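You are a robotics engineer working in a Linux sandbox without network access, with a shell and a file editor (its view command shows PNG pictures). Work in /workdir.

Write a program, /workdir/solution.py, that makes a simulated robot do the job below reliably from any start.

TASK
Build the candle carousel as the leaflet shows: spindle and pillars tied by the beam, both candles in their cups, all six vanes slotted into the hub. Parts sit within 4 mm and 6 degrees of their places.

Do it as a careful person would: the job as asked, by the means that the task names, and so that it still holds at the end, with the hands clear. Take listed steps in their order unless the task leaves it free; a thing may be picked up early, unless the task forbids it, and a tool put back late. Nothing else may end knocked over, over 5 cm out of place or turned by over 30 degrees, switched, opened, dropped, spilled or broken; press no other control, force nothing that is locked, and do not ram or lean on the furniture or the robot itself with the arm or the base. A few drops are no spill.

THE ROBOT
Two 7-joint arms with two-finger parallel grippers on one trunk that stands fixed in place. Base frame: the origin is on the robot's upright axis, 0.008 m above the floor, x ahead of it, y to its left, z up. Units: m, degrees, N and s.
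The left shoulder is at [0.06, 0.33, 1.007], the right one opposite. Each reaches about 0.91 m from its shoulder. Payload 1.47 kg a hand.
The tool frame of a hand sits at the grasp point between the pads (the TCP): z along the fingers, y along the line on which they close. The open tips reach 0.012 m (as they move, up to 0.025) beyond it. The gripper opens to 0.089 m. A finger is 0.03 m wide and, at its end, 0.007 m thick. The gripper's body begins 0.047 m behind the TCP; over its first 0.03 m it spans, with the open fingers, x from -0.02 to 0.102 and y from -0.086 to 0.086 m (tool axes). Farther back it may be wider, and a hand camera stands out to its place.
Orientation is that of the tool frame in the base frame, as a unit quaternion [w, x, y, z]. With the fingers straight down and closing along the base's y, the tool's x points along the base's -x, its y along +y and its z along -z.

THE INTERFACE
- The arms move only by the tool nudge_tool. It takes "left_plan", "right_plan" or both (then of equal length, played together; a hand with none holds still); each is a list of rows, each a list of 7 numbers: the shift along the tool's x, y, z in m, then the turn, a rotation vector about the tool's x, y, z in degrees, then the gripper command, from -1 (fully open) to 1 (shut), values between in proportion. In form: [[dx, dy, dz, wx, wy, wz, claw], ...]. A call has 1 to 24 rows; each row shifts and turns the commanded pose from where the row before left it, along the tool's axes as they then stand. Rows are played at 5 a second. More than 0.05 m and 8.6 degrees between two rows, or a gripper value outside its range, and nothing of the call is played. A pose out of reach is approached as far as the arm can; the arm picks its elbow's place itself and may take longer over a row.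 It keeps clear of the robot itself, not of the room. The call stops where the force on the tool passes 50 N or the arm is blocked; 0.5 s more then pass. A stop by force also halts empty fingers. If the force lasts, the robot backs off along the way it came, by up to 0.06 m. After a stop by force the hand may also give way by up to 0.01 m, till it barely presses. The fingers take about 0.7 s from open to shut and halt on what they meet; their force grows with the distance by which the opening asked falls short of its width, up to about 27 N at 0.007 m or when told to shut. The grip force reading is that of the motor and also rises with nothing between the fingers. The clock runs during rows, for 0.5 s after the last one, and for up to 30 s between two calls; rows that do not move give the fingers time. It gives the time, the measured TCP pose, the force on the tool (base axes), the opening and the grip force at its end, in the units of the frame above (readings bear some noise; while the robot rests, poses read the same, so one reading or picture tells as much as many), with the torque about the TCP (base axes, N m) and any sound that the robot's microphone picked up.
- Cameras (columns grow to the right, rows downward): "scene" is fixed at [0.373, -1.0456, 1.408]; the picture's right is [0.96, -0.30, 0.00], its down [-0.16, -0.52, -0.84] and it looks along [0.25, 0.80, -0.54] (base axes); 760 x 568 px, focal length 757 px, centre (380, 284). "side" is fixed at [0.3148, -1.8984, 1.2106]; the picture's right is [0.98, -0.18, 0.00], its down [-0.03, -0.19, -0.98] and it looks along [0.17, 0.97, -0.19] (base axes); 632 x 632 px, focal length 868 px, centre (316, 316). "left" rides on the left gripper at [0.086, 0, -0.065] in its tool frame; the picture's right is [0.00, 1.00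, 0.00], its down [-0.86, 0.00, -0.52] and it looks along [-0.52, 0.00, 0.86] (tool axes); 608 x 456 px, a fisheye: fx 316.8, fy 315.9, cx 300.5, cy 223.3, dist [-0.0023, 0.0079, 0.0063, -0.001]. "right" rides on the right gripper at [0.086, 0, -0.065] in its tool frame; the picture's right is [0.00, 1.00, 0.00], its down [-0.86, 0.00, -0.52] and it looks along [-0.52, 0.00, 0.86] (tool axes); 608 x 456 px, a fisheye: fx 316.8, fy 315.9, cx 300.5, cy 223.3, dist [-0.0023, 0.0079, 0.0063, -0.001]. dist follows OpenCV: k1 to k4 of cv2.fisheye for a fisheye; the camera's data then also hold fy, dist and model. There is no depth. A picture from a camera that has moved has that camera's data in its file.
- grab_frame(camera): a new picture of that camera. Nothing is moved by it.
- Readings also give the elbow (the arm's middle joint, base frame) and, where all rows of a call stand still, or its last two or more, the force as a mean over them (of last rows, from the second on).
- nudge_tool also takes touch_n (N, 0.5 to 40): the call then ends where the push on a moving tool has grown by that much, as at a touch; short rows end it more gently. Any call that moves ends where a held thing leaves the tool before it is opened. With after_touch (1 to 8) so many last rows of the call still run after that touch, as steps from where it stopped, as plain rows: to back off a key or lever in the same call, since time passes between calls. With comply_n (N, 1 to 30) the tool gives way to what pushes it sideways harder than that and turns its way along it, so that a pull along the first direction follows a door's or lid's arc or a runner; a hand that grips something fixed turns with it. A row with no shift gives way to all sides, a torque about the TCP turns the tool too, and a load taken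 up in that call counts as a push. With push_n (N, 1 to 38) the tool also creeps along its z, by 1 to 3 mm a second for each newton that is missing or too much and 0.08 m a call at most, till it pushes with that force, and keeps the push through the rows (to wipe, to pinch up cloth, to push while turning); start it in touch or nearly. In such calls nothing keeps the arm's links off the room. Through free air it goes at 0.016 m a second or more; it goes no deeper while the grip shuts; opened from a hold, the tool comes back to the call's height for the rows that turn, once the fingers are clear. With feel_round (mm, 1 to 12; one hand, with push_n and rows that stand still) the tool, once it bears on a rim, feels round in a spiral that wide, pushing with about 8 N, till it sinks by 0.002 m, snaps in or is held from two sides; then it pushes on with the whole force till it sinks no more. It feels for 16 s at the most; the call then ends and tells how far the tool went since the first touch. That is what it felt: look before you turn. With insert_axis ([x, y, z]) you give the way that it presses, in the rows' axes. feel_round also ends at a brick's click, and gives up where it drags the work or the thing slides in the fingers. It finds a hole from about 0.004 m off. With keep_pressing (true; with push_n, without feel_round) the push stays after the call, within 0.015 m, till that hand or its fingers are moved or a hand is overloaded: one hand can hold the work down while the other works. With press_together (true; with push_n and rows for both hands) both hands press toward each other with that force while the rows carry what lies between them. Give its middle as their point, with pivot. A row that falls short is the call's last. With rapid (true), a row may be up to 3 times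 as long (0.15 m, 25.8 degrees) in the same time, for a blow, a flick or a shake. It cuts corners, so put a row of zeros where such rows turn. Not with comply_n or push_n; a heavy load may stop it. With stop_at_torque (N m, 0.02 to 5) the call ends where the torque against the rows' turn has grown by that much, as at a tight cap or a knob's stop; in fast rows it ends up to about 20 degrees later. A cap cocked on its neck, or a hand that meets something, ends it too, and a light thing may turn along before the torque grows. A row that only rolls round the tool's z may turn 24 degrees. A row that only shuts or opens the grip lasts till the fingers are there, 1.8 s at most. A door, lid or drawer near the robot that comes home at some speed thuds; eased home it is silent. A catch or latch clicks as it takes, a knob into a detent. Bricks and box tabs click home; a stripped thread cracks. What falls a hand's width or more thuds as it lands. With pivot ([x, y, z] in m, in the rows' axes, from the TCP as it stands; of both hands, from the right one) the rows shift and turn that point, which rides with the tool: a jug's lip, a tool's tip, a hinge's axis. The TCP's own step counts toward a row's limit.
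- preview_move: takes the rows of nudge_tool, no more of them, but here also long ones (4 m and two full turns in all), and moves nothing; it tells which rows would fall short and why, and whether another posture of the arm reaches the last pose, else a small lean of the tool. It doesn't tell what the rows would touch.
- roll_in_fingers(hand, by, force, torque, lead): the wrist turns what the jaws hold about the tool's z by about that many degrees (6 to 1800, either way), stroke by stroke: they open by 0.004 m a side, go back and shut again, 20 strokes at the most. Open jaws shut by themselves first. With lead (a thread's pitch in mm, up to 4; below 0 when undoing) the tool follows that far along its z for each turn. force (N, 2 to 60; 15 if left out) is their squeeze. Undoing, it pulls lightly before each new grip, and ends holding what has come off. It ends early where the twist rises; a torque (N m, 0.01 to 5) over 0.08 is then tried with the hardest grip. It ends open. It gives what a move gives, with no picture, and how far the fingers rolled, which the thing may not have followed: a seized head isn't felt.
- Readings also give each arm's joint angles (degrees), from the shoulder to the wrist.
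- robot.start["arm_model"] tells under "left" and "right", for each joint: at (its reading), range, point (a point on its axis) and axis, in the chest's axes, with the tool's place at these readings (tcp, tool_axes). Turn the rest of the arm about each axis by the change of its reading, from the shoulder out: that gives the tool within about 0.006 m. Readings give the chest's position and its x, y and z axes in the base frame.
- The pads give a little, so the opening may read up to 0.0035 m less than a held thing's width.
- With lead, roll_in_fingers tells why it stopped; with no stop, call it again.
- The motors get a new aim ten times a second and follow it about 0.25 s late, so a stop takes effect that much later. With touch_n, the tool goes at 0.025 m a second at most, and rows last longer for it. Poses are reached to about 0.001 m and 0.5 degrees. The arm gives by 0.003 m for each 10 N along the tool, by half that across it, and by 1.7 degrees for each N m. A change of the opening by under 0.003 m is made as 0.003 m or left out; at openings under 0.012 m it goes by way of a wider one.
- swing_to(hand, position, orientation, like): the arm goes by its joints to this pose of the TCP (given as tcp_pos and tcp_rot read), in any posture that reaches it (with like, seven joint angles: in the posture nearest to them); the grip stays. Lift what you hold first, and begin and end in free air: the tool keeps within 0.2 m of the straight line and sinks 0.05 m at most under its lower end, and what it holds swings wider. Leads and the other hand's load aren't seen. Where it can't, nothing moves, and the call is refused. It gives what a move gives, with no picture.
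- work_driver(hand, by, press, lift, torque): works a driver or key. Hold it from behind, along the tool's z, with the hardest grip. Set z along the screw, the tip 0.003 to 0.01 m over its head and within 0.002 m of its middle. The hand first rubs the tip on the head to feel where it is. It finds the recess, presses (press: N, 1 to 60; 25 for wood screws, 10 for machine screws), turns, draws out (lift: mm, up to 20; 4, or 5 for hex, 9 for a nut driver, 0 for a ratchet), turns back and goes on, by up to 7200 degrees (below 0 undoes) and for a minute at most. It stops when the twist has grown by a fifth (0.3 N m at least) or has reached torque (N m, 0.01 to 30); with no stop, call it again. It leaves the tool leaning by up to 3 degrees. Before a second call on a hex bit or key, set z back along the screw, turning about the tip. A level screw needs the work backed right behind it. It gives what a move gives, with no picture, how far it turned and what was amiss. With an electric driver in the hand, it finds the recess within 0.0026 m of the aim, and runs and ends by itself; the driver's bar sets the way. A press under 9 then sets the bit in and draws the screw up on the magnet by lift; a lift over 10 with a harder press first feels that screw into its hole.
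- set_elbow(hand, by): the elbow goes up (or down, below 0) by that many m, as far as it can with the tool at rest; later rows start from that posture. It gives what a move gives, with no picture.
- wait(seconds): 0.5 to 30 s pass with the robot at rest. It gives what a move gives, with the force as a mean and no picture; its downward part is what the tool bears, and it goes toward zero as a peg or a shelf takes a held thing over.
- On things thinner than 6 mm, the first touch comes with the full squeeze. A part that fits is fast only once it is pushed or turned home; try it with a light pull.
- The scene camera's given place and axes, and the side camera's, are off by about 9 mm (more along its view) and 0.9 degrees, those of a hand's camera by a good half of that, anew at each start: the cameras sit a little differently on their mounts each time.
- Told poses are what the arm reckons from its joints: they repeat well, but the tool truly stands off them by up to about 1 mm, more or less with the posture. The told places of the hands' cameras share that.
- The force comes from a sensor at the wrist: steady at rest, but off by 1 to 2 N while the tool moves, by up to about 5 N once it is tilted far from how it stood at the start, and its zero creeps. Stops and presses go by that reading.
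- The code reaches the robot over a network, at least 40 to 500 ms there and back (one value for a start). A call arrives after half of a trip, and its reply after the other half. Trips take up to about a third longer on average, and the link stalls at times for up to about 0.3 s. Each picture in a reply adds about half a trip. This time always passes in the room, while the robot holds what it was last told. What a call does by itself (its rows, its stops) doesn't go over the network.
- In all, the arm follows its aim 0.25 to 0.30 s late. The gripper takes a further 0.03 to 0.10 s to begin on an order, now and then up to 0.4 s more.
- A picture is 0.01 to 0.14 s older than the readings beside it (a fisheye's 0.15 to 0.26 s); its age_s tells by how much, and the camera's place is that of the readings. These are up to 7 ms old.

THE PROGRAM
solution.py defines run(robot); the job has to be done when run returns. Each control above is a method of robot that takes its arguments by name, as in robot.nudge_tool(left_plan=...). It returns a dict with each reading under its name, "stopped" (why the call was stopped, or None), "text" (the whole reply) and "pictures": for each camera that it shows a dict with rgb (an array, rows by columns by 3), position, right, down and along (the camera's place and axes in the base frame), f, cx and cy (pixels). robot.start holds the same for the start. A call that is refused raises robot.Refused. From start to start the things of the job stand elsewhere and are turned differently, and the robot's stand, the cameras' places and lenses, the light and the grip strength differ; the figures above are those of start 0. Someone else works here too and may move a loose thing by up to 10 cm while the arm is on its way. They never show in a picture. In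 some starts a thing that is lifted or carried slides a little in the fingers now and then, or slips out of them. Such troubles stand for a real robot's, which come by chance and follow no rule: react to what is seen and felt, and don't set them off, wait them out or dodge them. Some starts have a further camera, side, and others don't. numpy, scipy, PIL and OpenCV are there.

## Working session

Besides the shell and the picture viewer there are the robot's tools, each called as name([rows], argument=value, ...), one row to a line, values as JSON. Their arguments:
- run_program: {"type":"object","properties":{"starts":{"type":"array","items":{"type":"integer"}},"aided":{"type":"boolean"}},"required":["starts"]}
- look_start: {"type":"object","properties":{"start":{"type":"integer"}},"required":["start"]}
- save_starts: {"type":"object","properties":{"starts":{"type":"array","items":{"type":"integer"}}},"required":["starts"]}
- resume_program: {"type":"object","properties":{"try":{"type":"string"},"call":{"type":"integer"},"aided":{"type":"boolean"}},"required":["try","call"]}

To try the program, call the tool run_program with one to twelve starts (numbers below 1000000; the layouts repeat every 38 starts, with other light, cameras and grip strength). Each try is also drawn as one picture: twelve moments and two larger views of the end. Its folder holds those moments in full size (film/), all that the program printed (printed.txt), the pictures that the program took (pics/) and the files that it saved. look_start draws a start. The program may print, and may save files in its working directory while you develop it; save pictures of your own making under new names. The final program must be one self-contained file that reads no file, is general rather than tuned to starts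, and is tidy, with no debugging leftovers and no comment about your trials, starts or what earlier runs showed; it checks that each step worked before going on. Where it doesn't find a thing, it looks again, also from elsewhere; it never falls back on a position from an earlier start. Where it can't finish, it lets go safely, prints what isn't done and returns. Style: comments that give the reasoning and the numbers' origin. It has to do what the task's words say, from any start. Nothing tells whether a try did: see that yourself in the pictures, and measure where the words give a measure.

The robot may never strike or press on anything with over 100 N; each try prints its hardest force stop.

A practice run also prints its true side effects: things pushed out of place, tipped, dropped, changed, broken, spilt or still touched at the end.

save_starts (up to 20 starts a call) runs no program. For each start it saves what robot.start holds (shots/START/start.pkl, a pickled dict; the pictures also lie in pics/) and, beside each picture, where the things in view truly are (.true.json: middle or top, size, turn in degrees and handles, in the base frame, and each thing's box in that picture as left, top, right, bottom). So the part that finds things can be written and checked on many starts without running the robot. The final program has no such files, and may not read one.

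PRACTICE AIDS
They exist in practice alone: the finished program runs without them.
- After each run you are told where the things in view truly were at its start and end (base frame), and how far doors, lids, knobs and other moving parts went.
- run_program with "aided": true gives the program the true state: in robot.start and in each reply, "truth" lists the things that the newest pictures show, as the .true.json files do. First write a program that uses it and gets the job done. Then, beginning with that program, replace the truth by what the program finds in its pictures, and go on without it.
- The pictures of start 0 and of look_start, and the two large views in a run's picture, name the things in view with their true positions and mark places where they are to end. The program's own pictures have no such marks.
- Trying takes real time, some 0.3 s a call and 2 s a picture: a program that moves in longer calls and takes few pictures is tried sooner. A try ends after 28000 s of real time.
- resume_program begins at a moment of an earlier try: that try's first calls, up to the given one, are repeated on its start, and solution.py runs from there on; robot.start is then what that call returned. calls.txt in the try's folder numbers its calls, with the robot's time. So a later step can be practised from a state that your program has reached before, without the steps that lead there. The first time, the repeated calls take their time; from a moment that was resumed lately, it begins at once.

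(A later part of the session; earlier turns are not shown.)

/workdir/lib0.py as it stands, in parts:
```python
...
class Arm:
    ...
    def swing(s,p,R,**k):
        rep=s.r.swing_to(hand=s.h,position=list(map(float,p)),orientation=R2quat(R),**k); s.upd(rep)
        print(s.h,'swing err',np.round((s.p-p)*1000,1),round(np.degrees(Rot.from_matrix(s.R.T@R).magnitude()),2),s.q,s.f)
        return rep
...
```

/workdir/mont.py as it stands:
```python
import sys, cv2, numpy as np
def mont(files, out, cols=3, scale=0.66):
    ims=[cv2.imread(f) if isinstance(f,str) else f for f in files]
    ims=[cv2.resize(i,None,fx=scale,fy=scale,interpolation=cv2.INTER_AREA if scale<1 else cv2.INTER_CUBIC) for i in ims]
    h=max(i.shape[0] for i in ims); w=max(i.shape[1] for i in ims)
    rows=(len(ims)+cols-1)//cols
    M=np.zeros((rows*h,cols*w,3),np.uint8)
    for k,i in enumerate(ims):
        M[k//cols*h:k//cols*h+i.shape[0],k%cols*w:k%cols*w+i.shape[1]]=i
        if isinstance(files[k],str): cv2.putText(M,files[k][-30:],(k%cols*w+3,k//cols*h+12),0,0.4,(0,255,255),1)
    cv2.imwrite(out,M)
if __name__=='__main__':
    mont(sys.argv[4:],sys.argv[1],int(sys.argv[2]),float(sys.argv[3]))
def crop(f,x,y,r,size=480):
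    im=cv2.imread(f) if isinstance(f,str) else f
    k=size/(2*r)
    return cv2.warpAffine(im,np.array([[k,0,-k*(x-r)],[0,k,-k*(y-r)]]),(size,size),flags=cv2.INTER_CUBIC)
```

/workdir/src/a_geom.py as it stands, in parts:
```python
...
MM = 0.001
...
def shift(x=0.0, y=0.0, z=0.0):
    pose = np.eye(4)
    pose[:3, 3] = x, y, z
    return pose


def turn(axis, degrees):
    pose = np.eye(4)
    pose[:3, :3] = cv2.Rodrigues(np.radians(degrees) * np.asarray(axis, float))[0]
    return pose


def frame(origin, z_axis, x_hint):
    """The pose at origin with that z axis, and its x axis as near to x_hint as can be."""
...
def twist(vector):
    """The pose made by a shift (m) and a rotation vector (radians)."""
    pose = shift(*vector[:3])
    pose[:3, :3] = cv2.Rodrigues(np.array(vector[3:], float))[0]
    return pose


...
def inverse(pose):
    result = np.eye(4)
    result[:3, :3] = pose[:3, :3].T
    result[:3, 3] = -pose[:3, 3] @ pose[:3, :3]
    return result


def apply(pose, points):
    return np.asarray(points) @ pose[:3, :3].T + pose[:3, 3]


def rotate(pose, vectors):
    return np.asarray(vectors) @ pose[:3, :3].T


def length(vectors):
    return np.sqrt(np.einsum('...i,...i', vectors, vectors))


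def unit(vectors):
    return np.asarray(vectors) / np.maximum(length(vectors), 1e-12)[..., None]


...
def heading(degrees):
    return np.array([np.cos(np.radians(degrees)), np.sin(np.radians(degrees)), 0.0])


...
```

run_program(starts=[3,11], aided=true)

```text
start 3: the program ran to its end; ended at 233 s after 167 calls; force stops 0; side effects: none; picture: runs/006_start3/film.png
truly, at the start (base frame, m): carousel base middle [0.565, 0.042, 0.751], turned -83.0 degrees; carousel spindle middle [0.704, 0.468, 0.832], turned 15.0 degrees; carousel pillar middle [0.555, 0.336, 0.825], turned -5.0 degrees; carousel candle middle [0.546, 0.246, 0.773], turned -5.0 degrees; carousel pillar middle [0.55, 0.291, 0.825], turned -5.0 degrees; carousel candle middle [0.542, 0.201, 0.773], turned -5.0 degrees; carousel beam middle [0.41, 0.287, 0.739], turned 77.0 degrees; carousel hub middle [0.409, -0.138, 0.743], turned 57.0 degrees; carousel vane middle [0.526, -0.16, 0.75], turned 168.0 degrees; carousel vane middle [0.65, -0.234, 0.739], turned -101.0 degrees; carousel vane middle [0.507, -0.25, 0.75], turned 168.0 degrees; carousel vane middle [0.498, -0.295, 0.75], turned 168.0 degrees; carousel vane middle [0.489, -0.34, 0.75], turned 168.0 degrees; carousel vane middle [0.479, -0.385, 0.75], turned 168.0 degrees; vane rail middle [0.558, -0.284, 0.745], turned 168.0 degrees; carousel parts block middle [0.553, 0.321, 0.744], turned -95.0 degrees
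truly, at the end (base frame, m): carousel base middle [0.471, 0.001, 0.751], turned -53.0 degrees; carousel spindle middle [0.705, 0.468, 0.832], turned 15.0 degrees; carousel pillar middle [0.555, 0.335, 0.825], turned -8.0 degrees; carousel candle middle [0.546, 0.246, 0.773], turned -7.0 degrees; carousel pillar middle [0.551, 0.291, 0.825], turned -5.0 degrees; carousel candle middle [0.542, 0.201, 0.773], turned -5.0 degrees; carousel beam middle [0.41, 0.287, 0.739], turned 77.0 degrees; carousel hub middle [0.409, -0.136, 0.743], turned 57.0 degrees; carousel vane middle [0.526, -0.16, 0.75], turned 168.0 degrees; carousel vane middle [0.65, -0.234, 0.739], turned -101.0 degrees; carousel vane middle [0.507, -0.25, 0.75], turned 168.0 degrees; carousel vane middle [0.498, -0.295, 0.75], turned 168.0 degrees; carousel vane middle [0.489, -0.34, 0.75], turned 168.0 degrees; carousel vane middle [0.479, -0.385, 0.75], turned 168.0 degrees; carousel parts block middle [0.553, 0.321, 0.744], turned -95.0 degrees; vane rail middle [0.558, -0.284, 0.745], turned 168.0 degrees
.4  1.8 -1. ] 0.24 [ 11.1  -1.2  44.4 128.4 119.1 -41.2 -80.4] [-0.3  0.4 -0.3]
left go err [ 0.3 -0.6  0.4] 0.25 [  44.2  -12.1   -7.6  129.5  160.6  -18.5 -157.7] [-0.3  0.6  0.1]
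left go err [-0.4  0.2 -0.2] 0.41 [ 17.3   4.9  43.2 119.  119.6 -48.7 -82. ] [-0.5  0.4  0. ]
left go err [0.3 0.1 0.3] 0.32 [  12.3   -5.5   37.1  108.3  141.   -51.2 -111.3] [ 0.1  0.2 -0.6]
left go err [-0.1 -0.1 -0.2] 0.55 [   7.7   -6.8   11.5  110.3  157.4  -35.1 -146.9] [-0.2  0.2 -0.3]
left go err [-1.  -1.7  0.5] 0.03 [ -8.5  18.6  32.1 152.5  36.9 -39.7 -21.1] [-0.1 -0.1  0. ]
left go err [ 0.2  1.2 -0.1] 0.03 [ -8.8  20.   31.8 152.3  35.8 -40.6 -20.8] [-0.1  0.1 -0.3]
left go err [-0.1  0.   0.5] 0.12 [ -8.2  26.3  30.5 151.1  33.1 -45.6 -20.1] [-0.1  0.4 -0.5]
left go err [-0.1 -0.7 -0.2] 0.27 [ -8.7  -3.5  37.7 167.2  37.7 -30.7 -10.8] [ 0.2  0.3 -0.3]
left go err [0.6 0.3 0.6] 0.14 [-18.9 -45.3  37.2 158.   38.1  19.4 -11.9] [ 0.2  0.3 -0.1]
left go err [-1.1  0.1  0.2] 0.47 [-19.9  -2.8   7.1 127.8  40.3  13.7 -48.4] [-0.4  0.5  0. ]
left go err [ 0.2 -0.8  2. ] 0.41 [-19.5   7.7  10.9 126.5  79.1   5.2 -86. ] [-0.1  0.3  0.2]
left go err [ 0.5 -0.8 -0.6] 0.47 [-22.7  18.5  16.2 117.9  84.1   1.5 -92.7] [-0.4  0.4 -0.4]
left go err [-0.   0.4  0.7] 0.54 [ -22.6   28.6   17.5  107.8   93.3   -0.5 -104.5] [-0.4  0.4 -0.3]
spindle gap 0.0124
left go err [ 0.1 -0.2 -0.1] 0.12 [-19.3  24.1  13.4 111.5  78.2   1.1 -86.9] [-0.1  0.1 -1. ]
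left go err [-0.3 -0.2 -0.3] 0.27 [ -2.5   6.7 -10.8 109.7  28.4  21.7 -35.1] [ 0.   0.7 -1.3]
left go err [-0.9  0.4 -0.4] 0.37 [ -7.5 -35.5  43.3 150.5  -7.3  19.4  43.9] [-0.2  0.4 -0.9]
left go err [-0.4  0.1 -0.3] 0.47 [ 30.2 -28.6   0.5 156.3   0.7   7.5   0.1] [-0.1  0.2 -0.6]
left go err [-0.6  0.2 -0.4] 0.29 [ -6.6 -33.8  44.5 139.8  -9.1  29.2  46.7] [ 0.1  0.4 -1.1]
left go err [ 0.1 -0.3 -0.5] 0.21 [ -1.6 -37.4  34.8 140.9  -6.7  32.3  39.1] [ 0.   0.3 -1.2]
left go err [-0.   0.3  0.9] 0.12 [  1.2   6.8 -14.8 109.3  29.4  22.3 -35.8] [-0.1  0.  -1.1]
left go err [-0.2  0.3  0.7] 0.32 [-15.   23.7   8.4 111.6  78.2   2.6 -85.8] [-0.3  0.3 -0.5]
left go err [-0.5  0.1 -0.2] 0.18 [-16.6  24.6  10.3 110.8  82.7   2.2 -90.8] [-0.5  0.4 -1. ]
left go err [0.5 0.3 0.3] 0.24 [ -18.3   28.2   12.5  107.7   94.9    1.1 -104. ] [-0.3  0.   1.1]
left go err [ 0.2 -0.3 -0.4] 0.31 [-18.9   8.   10.2 126.3  79.8   5.3 -86.8] [-0.3  0.3 -0.4]
left go err [-0.6  1.2 -0.9] 0.52 [-18.2  -2.6   5.3 127.7  39.9  13.8 -48.2] [-0.3  0.  -0.4]

start 11: the program ran to its end; ended at 265 s after 167 calls; force stops 0; side effects: none; picture: runs/006_start11/film.png
truly, at the start (base frame, m): carousel base middle [0.581, -0.04, 0.759], turned -81.0 degrees; carousel spindle middle [0.42, 0.43, 0.84], turned 5.0 degrees; carousel pillar middle [0.656, 0.249, 0.833], turned -8.0 degrees; carousel candle middle [0.643, 0.16, 0.781], turned -8.0 degrees; carousel pillar middle [0.65, 0.205, 0.833], turned -8.0 degrees; carousel candle middle [0.637, 0.116, 0.781], turned -8.0 degrees; carousel beam middle [0.412, 0.192, 0.747], turned 178.0 degrees; carousel hub middle [0.472, -0.228, 0.751], turned -84.0 degrees; carousel vane middle [0.603, -0.221, 0.758], turned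 169.0 degrees; carousel vane middle [0.594, -0.266, 0.758], turned 169.0 degrees; carousel vane middle [0.586, -0.312, 0.758], turned 169.0 degrees; carousel vane middle [0.577, -0.357, 0.758], turned 169.0 degrees; carousel vane middle [0.568, -0.402, 0.758], turned 169.0 degrees; carousel vane middle [0.375, -0.47, 0.747], turned 147.0 degrees; vane rail middle [0.637, -0.345, 0.753], turned 169.0 degrees; candle carousel leaflet middle [0.864, -0.238, 0.873], turned -85.0 degrees
truly, at the end (base frame, m): carousel base middle [0.471, 0.001, 0.759], turned -42.0 degrees; carousel spindle middle [0.419, 0.429, 0.84], turned 9.0 degrees; carousel pillar middle [0.656, 0.25, 0.833], turned -10.0 degrees; carousel candle middle [0.643, 0.161, 0.781], turned -9.0 degrees; carousel pillar middle [0.65, 0.205, 0.833], turned -8.0 degrees; carousel candle middle [0.637, 0.116, 0.781], turned -8.0 degrees; carousel beam middle [0.412, 0.192, 0.747], turned 178.0 degrees; carousel hub middle [0.488, -0.232, 0.751], turned -85.0 degrees; carousel vane middle [0.603, -0.221, 0.758], turned 169.0 degrees; carousel vane middle [0.594, -0.266, 0.758], turned 169.0 degrees; carousel vane middle [0.586, -0.312, 0.758], turned 169.0 degrees; carousel vane middle [0.577, -0.357, 0.758], turned 169.0 degrees; carousel vane middle [0.568, -0.402, 0.758], turned 169.0 degrees; carousel vane middle [0.375, -0.47, 0.747], turned 147.0 degrees; carousel parts block middle [0.654, 0.235, 0.752], turned -98.0 degrees; vane rail middle [0.637, -0.345, 0.753], turned 169.0 degrees
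r [-0.7  1.1 -0.8] 0.12 [-15.8 -37.1  54.1 153.5   4.7  13.6  37.5] [0.7 0.3 0. ]
left go err [-0.3  0.   0. ] 0.28 [ 27.8 -24.7   4.4 158.9   7.9   1.   -5.4] [ 0.   0.  -0.4]
left go err [0.  0.2 0.2] 0.41 [-18.3 -36.6  58.5 146.1   3.   19.2  42.1] [-0.1  0.   0. ]
left go err [ 0.4 -0.7  0.5] 0.42 [ -8.7 -40.6  40.6 140.4   4.3  32.7  30.5] [ 0.1  0.  -0.1]
left go err [-0.5 -0.3  1. ] 0.43 [-41.2  -5.5  57.9 120.4 -24.7  20.8  38.1] [0.  0.  0.1]
left go err [ 0.8  0.7 -0.3] 0.16 [ -29.1   31.8   48.2  120.3 -113.6   28.6  109.3] [-0.2  0.1 -0.1]
left go err [ 0.1 -0.1  0.1] 0.16 [ -28.8   32.4   48.   120.3 -114.5   29.1  110. ] [ 0.1  0.2 -0.1]
left go err [0.2 0.3 0.1] 0.31 [ -27.4   36.1   46.8  119.7 -119.8   31.6  113.6] [0.1 0.  0.6]
left go err [-0.1  0.1  0.3] 0.25 [ -35.6   11.5   53.9  133.7 -106.    19.9  112.9] [0.4 0.2 0. ]
left go err [0.7 0.  0.1] 0.12 [-15.6 -14.5  33.8 137.5 -28.6  13.5  46. ] [0.2 0.2 0.1]
left go err [ 0.3 -0.2  0.7] 0.12 [ -4.2 -80.7 -27.7 172.6 -19.5  42.9 -11.1] [0.2 0.2 0. ]
left go err [-0.   0.4 -0.4] 0.42 [  3.1 -94.4 -64.1 181.1 -67.5  49.    5. ] [-0.1  0.   0.3]
left go err [ 0.  -0.8 -0.1] 0.38 [ 16.8 -76.8 -76.4 176.  -91.5  34.2  22.2] [ 0.6 -0.1  0.1]
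left go err [ 0.6  0.4 -0.4] 0.42 [  35.1  -72.7  -87.5  167.8 -112.2   34.6   40.5] [ 0.3 -0.2  0. ]
spindle gap 0.0128
left go err [0.3 0.3 0.2] 0.36 [  31.9  -72.6  -79.3  168.3 -100.7   34.3   35.3] [ 0.2  0.2 -0.7]
left go err [-1.1 -0.1 -1. ] 0.21 [ 36.2 -78.3 -42.4 155.  -58.5  54.7  23.8] [ 0.1  0.  -0.2]
left go err [1.5 0.5 0.1] 0.21 [ 52.5 -25.3 -13.3 145.2 -60.9  37.2  82.2] [ 0.2  0.  -0.5]
left go err [-0.4 -0.3  0. ] 0.33 [ 62.  -32.9 -36.2 151.9 -56.8  15.8  42.6] [ 0.3  0.  -0.3]
left go err [1.4 0.  0.5] 0.32 [ 55.8 -22.3  -9.8 135.3 -52.5  45.   77.2] [ 1.   0.2 -1. ]
left go err [-0.6  0.  -1.2] 0.35 [ 57.2 -30.2 -13.7 137.  -51.2  48.1  70.6] [ 0.3  0.  -0.9]
left go err [0.7 0.2 0.3] 0.16 [ 38.  -79.2 -42.8 154.3 -59.7  56.3  24.7] [ 0.5  0.  -0.5]
left go err [2.2 1.1 1.4] 0.12 [  32.7  -74.1  -79.4  168.1 -101.2   36.    35.3] [ 0.2  0.3 -0.4]
left go err [-0.6 -0.3 -0.7] 0.39 [  32.4  -73.9  -80.9  168.7 -103.9   35.7   36.9] [ 0.3  0.2 -0.5]
left go err [-0.5 -0.5  0.4] 0.16 [  34.4  -73.5  -87.9  168.1 -112.3   34.5   39.4] [ 0.2  0.  -0.3]
left go err [-0.5 -0.5 -0.4] 0.21 [  4.8 -98.3 -65.8 181.1 -70.9  52.9   7.2] [ 0.  -0.1  0.1]
left go err [ 0.8 -0.3  0.8] 0.12 [ 19.9 -97.  -41.8 169.2 -53.4  61.1  13.8] [ 0.7  0.1 -0.1]
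```

```bash
cd /workdir; grep -h 'gap\|weight\|STOP' runs/006_start*/printed.txt | cut -c1-80; python3 -c "
from mont import *
import pickle
log=pickle.load(open('runs/006_start3/log.pkl','rb'))
ims=[]
for i,l in enumerate(log):
    im=l['pic']['rgb'][...,::-1].copy(); cv2.putText(im,f'{i} {l[\"tag\"]} {l[\"hand\"]}',(5,25),0,0.9,(0,255,255),2); ims.append(im)
mont(ims,'v/a.png',7,0.44)
"
```

```text
base gap 0.0177
weight [0.0, -0.2, -4.0]
hub gap 0.052
STOP stopped in row 3 (right hand): the held thing left the tool; the commanded 
pillar gap 0.0177
candle gap 0.0136
spindle gap 0.0128
base gap 0.0176
weight [0.2, -0.2, -4.2]
hub gap 0.052
pillar gap 0.0176
candle gap 0.014
spindle gap 0.0124
```

View /workdir/v/a.png

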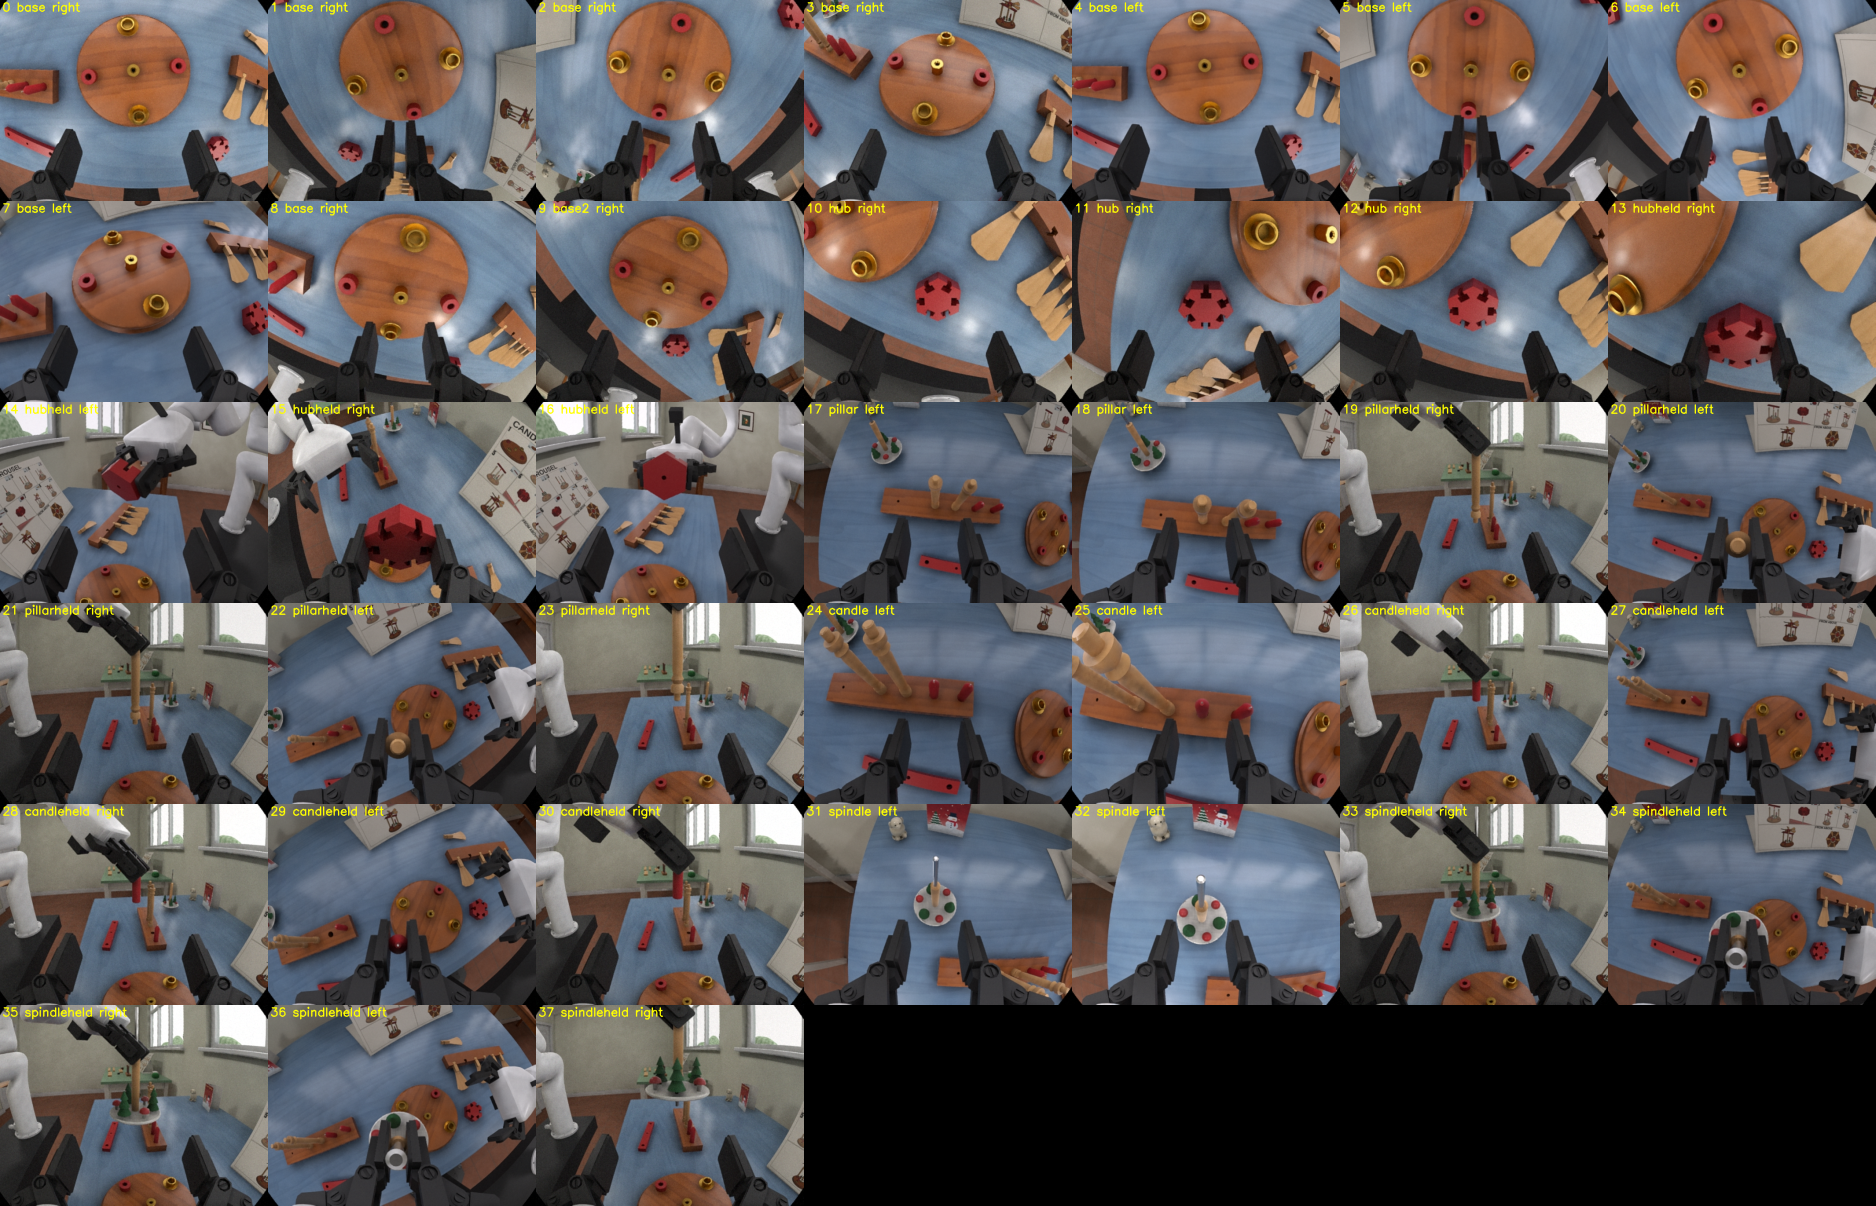

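```bash
cd /workdir && cat > sfm.py <<'E'
import pickle,sys,json
exec(open('src/a_geom.py').read())
from scipy.optimize import least_squares
np.set_printoptions(precision=3,suppress=True,linewidth=200)
def told(p):
    return frame(p['position'],np.array(p['along']),np.array(p['right']))
def proj(p,Xc):
    r=np.hypot(Xc[...,0],Xc[...,1]); th=np.arctan2(r,Xc[...,2]); k=p['dist']
    s=th*(1+k[0]*th**2+k[1]*th**4+k[2]*th**6+k[3]*th**8)/np.maximum(r,1e-12)
    return np.stack([p['f']*s*Xc[...,0]+p['cx'],p['fy']*s*Xc[...,1]+p['cy']],-1)
def rays(p,uv):
    K=np.array([[p['f'],0,p['cx']],[0,p['fy'],p['cy']],[0,0,1]])
    n=cv2.fisheye.undistortPoints(np.asarray(uv,float).reshape(-1,1,2),K,np.array(p['dist'])).reshape(-1,2)
    return unit(np.c_[n,np.ones(len(n))])
def calib(pics):
    sift=cv2.SIFT_create(contrastThreshold=0.01)
    F=[sift.detectAndCompute(cv2.cvtColor(p['rgb'],cv2.COLOR_RGB2GRAY),None) for p in pics]
    M=[]
    for i,j in itertools.combinations(range(len(pics)),2):
        m=[a for a,b in cv2.BFMatcher().knnMatch(F[i][1],F[j][1],2) if a.distance<0.7*b.distance]
        if len(m)<5: continue
        M.append([i,j,rays(pics[i],np.array([F[i][0][a.queryIdx].pt for a in m])-.25),rays(pics[j],np.array([F[j][0][a.trainIdx].pt for a in m])-.25)])
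    def res(x,split=False):
        C=[told(p)@twist(x[6+6*k:12+6*k])@twist(x[:6]) for k,p in enumerate(pics)]
        o=[]
        for i,j,a,b in M:
            n=unit(np.cross(C[j][:3,3]-C[i][:3,3],rotate(C[i],a))); o.append(317*(n*rotate(C[j],b)).sum(1))
        if split: return o
        return np.r_[np.concatenate(o),(x[6:].reshape(-1,6)/[.0005,.0005,.0005,.001,.001,.001]).ravel()*.3]
    x=np.zeros(6+6*len(pics))
    for th in (25,3,1):
        for m,r in zip(M,res(x,True)): k=abs(r)<th; m[2]=m[2][k]; m[3]=m[3][k]
        x=least_squares(res,x,loss='soft_l1',f_scale=.5,x_scale=1e-3).x
    r=np.concatenate(res(x,True)); print(len(r),r.std()); print((x.reshape(-1,6)*[1e3,1e3,1e3,57.3,57.3,57.3])[:4])
    return twist(x[:6])
def rect(p,C,P,xr,yr,k=8,grid=5):
    xs=np.arange(xr[0],xr[1],1/k); ys=np.arange(yr[1],yr[0],-1/k)
    G=np.stack([*np.meshgrid(xs,ys),np.zeros((len(ys),len(xs)))],-1)*MM
    uv=proj(p,apply(inverse(C)@P,G)).astype(np.float32)
    im=cv2.remap(p['rgb'][...,::-1].copy(),uv[...,0],uv[...,1],cv2.INTER_CUBIC); o=im.copy()
    for x in range(int(np.ceil(xr[0]/grid))*grid,xr[1],grid):
        cv2.line(o,(int((x-xr[0])*k),0),(int((x-xr[0])*k),len(ys)),(255,255,255),1)
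    for y in range(int(np.ceil(yr[0]/grid))*grid,yr[1],grid):
        cv2.line(o,(0,int((yr[1]-y)*k)),(len(xs),int((yr[1]-y)*k)),(255,255,255),1)
    im=cv2.addWeighted(im,.75,o,.25,0)
    for x in range(int(np.ceil(xr[0]/grid/2))*grid*2,xr[1],grid*2): cv2.putText(im,str(x),(int((x-xr[0])*k),12),0,.4,(0,255,255))
    for y in range(int(np.ceil(yr[0]/grid/2))*grid*2,yr[1],grid*2): cv2.putText(im,str(y),(0,int((yr[1]-y)*k)),0,.4,(0,255,255))
    return im
def loadpic(f):
    p=json.load(open(f+'.json')); p['rgb']=cv2.imread(f+'.png')[...,::-1].copy(); return p
def hcat(ims,out):
    h=max(i.shape[0] for i in ims); cv2.imwrite(out,np.hstack([np.pad(i,((0,h-i.shape[0]),(0,4),(0,0))) for i in ims]))
if __name__=='__main__':
    cal={}
    for s in (3,11):
        log=pickle.load(open(f'runs/006_start{s}/log.pkl','rb'))
        cal[s,'right']=calib([log[i]['pic'] for i in (0,1,2,3,8)])
        cal[s,'left']=calib([log[i]['pic'] for i in (4,5,6,7,20,22)])
    cal[0,'right']=calib([loadpic(f'runs/003_start0/pics/{n:03d}_right') for n in (5,7,10,12,15,17,20,22,25,28,31,33)])
    pickle.dump(cal,open('cal.pkl','wb'))
E
python3 sfm.py
cat > t1.py <<'E'
from sfm import *
cal=pickle.load(open('cal.pkl','rb')); log=pickle.load(open('runs/006_start3/log.pkl','rb'))
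def cam(i): return told(log[i]['pic'])@cal[3,log[i]['hand']]
def side(i,name,h,xr,yr,k):
    t=max((t for t in log[i]['truth'] if name in t['name']),key=lambda t:t['centre'][2]); c=np.array(t['centre'])-[0,0,h/2]; print(t['tilt'])
    d=cam(i)[:3,3]-c; d[2]=0; d=unit(d)
    return rect(log[i]['pic'],cam(i),frame(c,d,np.cross(Z,d)),xr,yr,k)
hcat([side(23,'pillar',.166,(-20,20),(-10,100),8),side(30,'candle',.072,(-20,20),(-10,100),8),side(37,'spindle',.2,(-50,50),(-10,100),8),side(33,'spindle',.2,(-20,20),(100,210),8)],'v/a.png')
E
python3 t1.py
```

```text
77 0.4204694760966109
[[ 0.413  0.131 -3.594  0.267 -0.086 -0.803]
 [-0.941 -0.408  0.49   0.095  0.314  0.1  ]
 [ 0.383  0.401 -2.318 -0.012 -0.049 -0.092]
 [ 0.023 -0.46   0.431 -0.12  -0.008 -0.075]]
245 0.6819306268308412
[[ 0.798  5.653 -0.684  0.263  0.538 -0.686]
 [-0.368 -1.569 -0.356 -0.281 -0.196  0.11 ]
 [-0.932  0.362  1.532 -0.048 -0.046  0.047]
 [-0.316  0.198  0.107  0.046  0.025  0.158]]
95 0.42374231850514943
[[ 2.504  2.04  -6.545  0.278 -0.616 -0.102]
 [-0.161 -1.12  -0.836  0.131 -0.112  0.186]
 [ 0.973 -0.488  4.852 -0.128 -0.091 -0.073]
 [ 0.104 -0.058 -0.08  -1.02   0.068  0.019]]
228 0.48827082405276145
[[-3.778 -0.092 -0.25   0.336 -0.647  0.908]
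 [-1.694 -0.575 -1.491  0.04  -0.028  0.063]
 [-0.232  0.163  1.177 -0.045 -0.023  0.025]
 [-0.003 -0.091  3.821 -0.037 -0.015  0.055]]
1506 0.3579462982999583
[[ 3.953 -4.048 -3.567 -0.266  0.034  0.031]
 [ 0.112  0.578 -5.099  0.017 -0.023  0.097]
 [-3.645 -0.027 -4.337  0.115 -0.048 -0.059]
 [ 1.443 -0.172  0.576 -0.021 -0.201  0.013]]
0
0
0
0
```

View /workdir/v/a.png

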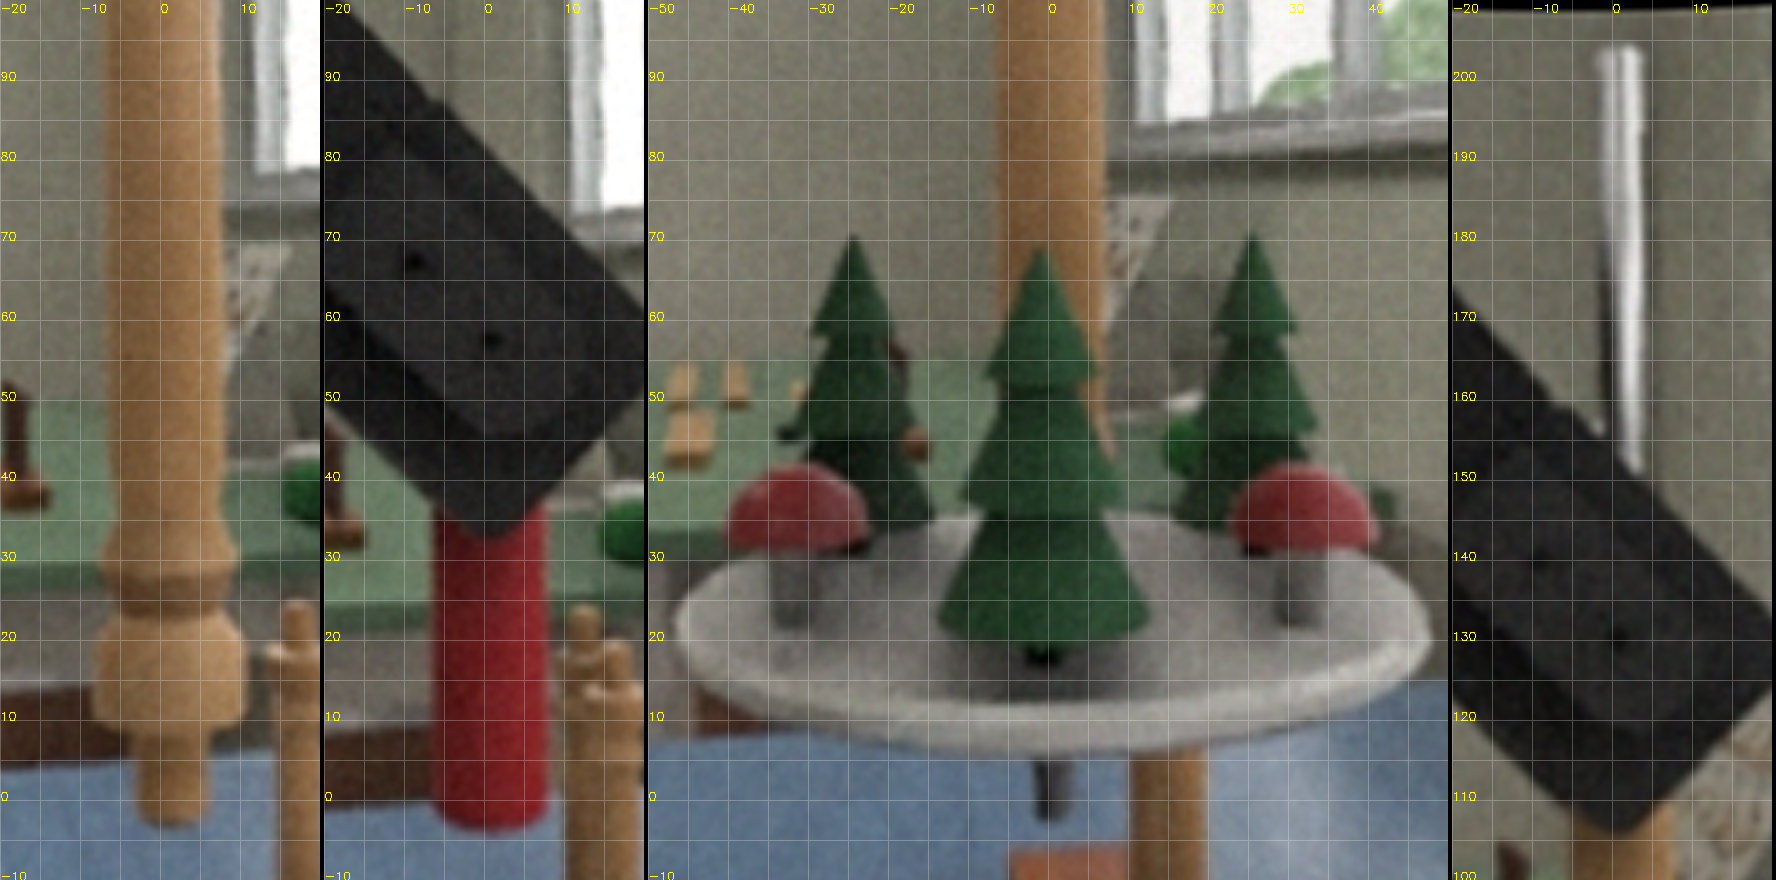

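```bash
cd /workdir && cat > src/b_shape.py <<'E'


# ======================================================================================
# Shapes: the edges that a picture shows of a thing, and the solids that it fills
# ======================================================================================

class Shape:
    """A rigid thing. The builders take millimetres; all that is stored is in metres.

    edges:  points on its edges, each with its tangent and the normals of the two faces
    flanks: slices of turned surfaces, whose outline depends on where the camera is
    solids: boxes and cylinders, for hiding what is behind and for keeping clear
    """

    def __init__(self, name):
        self.name = name
        self.edges, self.edge_paints = [], []
        self.flanks, self.flank_paints = [], []
        self.solids = []

    def edge(self, start, end, face_a, face_b, paint, pose=np.eye(4)):
        start, end = np.array(start, float), np.array(end, float)
        size = length(end - start)
        count = int(np.clip(round(size / 2.3), 1, 14))
        # Corners are rounded by the lens's blur, so the points keep off both ends.
        margin = min(0.7, 0.25 * size) / size
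        for share in margin + (1 - 2 * margin) * (np.arange(count) + 0.5) / count:
            point = apply(pose, (start + share * (end - start)) * MM)
            self.edges.append([point, *rotate(pose, unit([end - start, face_a, face_b]))])
            self.edge_paints.append(paint)

    def prism(self, outline, bottom, top, paint, pose=np.eye(4), lid=True, walls=True,
              skip=()):
        """The edges of an anticlockwise outline drawn out along z, less the sides in skip."""
        corners = np.c_[np.array(outline, float), np.zeros(len(outline))]
        following = np.roll(corners, -1, 0)
        normals = unit(np.cross(following - corners, Z))
        for i, (a, b) in enumerate(zip(corners, following)):
            if lid and i not in skip:
                self.edge(a + top * Z, b + top * Z, Z, normals[i], paint, pose)
            if walls and i not in skip:
                self.edge(a + bottom * Z, b + bottom * Z, -Z, normals[i], paint, pose)
            if walls and top - bottom > 4 and np.cross(normals[i - 1], normals[i])[2] > 0.5:
                self.edge(a + bottom * Z, a + top * Z, normals[i - 1], normals[i], paint, pose)

    def lathe(self, profile, paint, at=(0, 0), rims=(), solid=True, flanks=True):
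        """A turned profile of (radius, height), anticlockwise; rims lists its sharp corners."""
        profile = np.array(profile, float)
        steps = np.diff(profile, axis=0)
        centre = np.array([*at, 0.0])
        for i in rims:
            radius, height = profile[i]
            count = int(np.clip(radius * 2.5, 16, 64))
            for angle in np.arange(count) * 360 / count:
                out = heading(angle)
                faces = [unit(dz * out - dr * Z) for dr, dz in steps[i - 1:i + 1]]
                self.edges.append([(centre + radius * out + height * Z) * MM,
                                   np.cross(Z, out), *faces])
                self.edge_paints.append(paint)
        for (radius, height), (dr, dz) in zip(profile, steps):
            count = int(np.clip(round(dz / 2.3), 0, 20)) if flanks else 0
            for share in (np.arange(count) + 0.8) / (count + 0.6):
                self.flanks.append([*(centre + (height + share * dz) * Z) * MM,
                                    (radius + share * dr) * MM, dr / dz])
                self.flank_paints.append(paint)
            if solid and dz > 0.9:
                self.cylinder(min(radius, radius + dr), height, height + dz, at)

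    def box(self, xs, ys, zs, pose=np.eye(4), round_=False):
        spans = np.array([xs, ys, zs], float) * MM
        half = np.abs(spans[:, 1] - spans[:, 0]) / 2
        self.solids.append((inverse(pose @ shift(*spans.mean(1))), half, round_))

    def cylinder(self, radius, bottom, top, at=(0, 0), pose=np.eye(4)):
        self.box((at[0] - radius, at[0] + radius), (at[1] - radius, at[1] + radius),
                 (bottom, top), pose, True)

    def finish(self):
        self.edges = np.array(self.edges, float).reshape(-1, 4, 3)
        self.flanks = np.array(self.flanks, float).reshape(-1, 5)
        self.edge_paints = np.array(self.edge_paints, int)
        self.flank_paints = np.array(self.flank_paints, int)
        self.into, self.halves, self.round = (np.array(c) for c in zip(*self.solids))
        signs = np.array(list(itertools.product((-1, 1), repeat=3)))
        corners = np.vstack([apply(inverse(into), signs * half) for into, half, _ in self.solids])
        self.middle = (corners.min(0) + corners.max(0)) / 2
        self.radius = length(corners - self.middle).max()
        return self

    def distance(self, points):
        """Signed distance of points (in the shape's frame) from its solids."""
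        least = np.full(len(points), np.inf)
        for into, half, round_ in self.solids:
            local = apply(into, points)
            over = np.abs(local) - half
            if round_:
                over = np.column_stack([np.hypot(local[:, 0], local[:, 1]) - half[0], over[:, 2]])
            least = np.minimum(least, length(np.maximum(over, 0)) + np.minimum(over.max(1), 0))
        return least

    def hides(self, eye, points, grow):
        """Which of the sight lines from eye to points pass through the solids, grown so much."""
        start = (self.into[:, :3, :3] @ eye + self.into[:, :3, 3])[:, None]
        ray = (points - eye) @ self.into[:, :3, :3].transpose(0, 2, 1) + 1e-12
        half = np.maximum(self.halves + grow, 1e-5)[:, None]
        first, second = (-half - start) / ray, (half - start) / ray
        enter, leave = np.minimum(first, second).max(2), np.maximum(first, second).min(2)
        flat = (ray[..., :2] ** 2).sum(2)
        nearest = -(ray[..., :2] * start[..., :2]).sum(2) / flat
        chord = nearest ** 2 - ((start[..., :2] ** 2).sum(2) - half[..., 0] ** 2) / flat
        chord = np.where(self.round[:, None], np.sign(chord) * np.sqrt(np.abs(chord)), np.inf)
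        enter, leave = np.maximum(enter, nearest - chord), np.minimum(leave, nearest + chord)
        return (np.maximum(enter, 0) < np.minimum(leave, 1)).any(0)

    def outline(self, eye):
        """The edges seen from eye: points, unit vectors across the edge (outward), paints,
        and whether the edge stands against a background or is a crease between two faces."""
        points, tangents, face_a, face_b = self.edges.transpose(1, 0, 2)
        to_eye = unit(eye - points)
        facing = np.array([(face_a * to_eye).sum(1), (face_b * to_eye).sum(1)])
        # Next to a face seen edge on, a crease melts into the outline and can't be told from it.
        shown = (facing.max(0) > 0.03) & ((facing.min(0) < 0) | (facing.min(0) > 0.2))
        groups = [(points[shown], tangents[shown], (face_a + face_b)[shown],
                   self.edge_paints[shown], facing.min(0)[shown] < 0)]
        centres, radii, slopes = self.flanks[:, :3], self.flanks[:, 3:4], self.flanks[:, 4:]
        level = (eye - centres) * [1, 1, 0]
        cosine = (radii + slopes * (eye - centres)[:, 2:]) / (length(level)[:, None] + 1e-9)
        shown = np.abs(cosine[:, 0]) < 0.8
        sine = np.sqrt(np.maximum(1 - cosine ** 2, 0))
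        for side in (-1, 1):
            out = cosine * unit(level) + side * sine * np.cross(Z, unit(level))
            groups.append(((centres + radii * out)[shown], unit(Z + slopes * out)[shown],
                           out[shown], self.flank_paints[shown], shown[shown]))
        points, tangents, outward, paints, free = (np.concatenate(c) for c in zip(*groups))
        across = np.cross(unit(points - eye), tangents)
        shown = (length(across) > 0.25) & ~self.hides(eye, points, -0.15 * MM)
        across = unit(across) * np.where((across * outward).sum(1) < 0, -1, 1)[:, None]
        return points[shown], across[shown], paints[shown], free[shown]
E
cat > t1.py <<'E'
from sfm import *
cal=pickle.load(open('cal.pkl','rb')); log=pickle.load(open('runs/006_start3/log.pkl','rb'))
def cam(i): return told(log[i]['pic'])@cal[3,log[i]['hand']]
def P(n): return loadpic(f'runs/003_start0/pics/{n:03d}_right')
def r0(n,F,*a): return rect(P(n),told(P(n))@cal[0,'right'],F,*a)
F=shift(.637,-.486,.758)@turn(Z,175)
a=r0(17,F,(-60,0),(-20,60),9)
b=r0(10,shift(.548,-.473,.737)@turn(Z,8),(-25,25),(-50,50),8)
c=rect(log[12]['pic'],cam(12),shift(.409,-.138,.754)@turn(Z,57),(-35,35),(-35,35),9)
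p=loadpic('runs/003_start0/pics/039_left'); C=told(p); cc=np.array([.686,.202,.742]); d=unit((C[:3,3]-cc)*[1,1,0])
d=rect(p,C,frame(cc,d,np.cross(Z,d)),(-15,20),(95,180),9)
hcat([a,b,c,d],'v/a.png')
E
python3 t1.py
```

```text
(no output)
```

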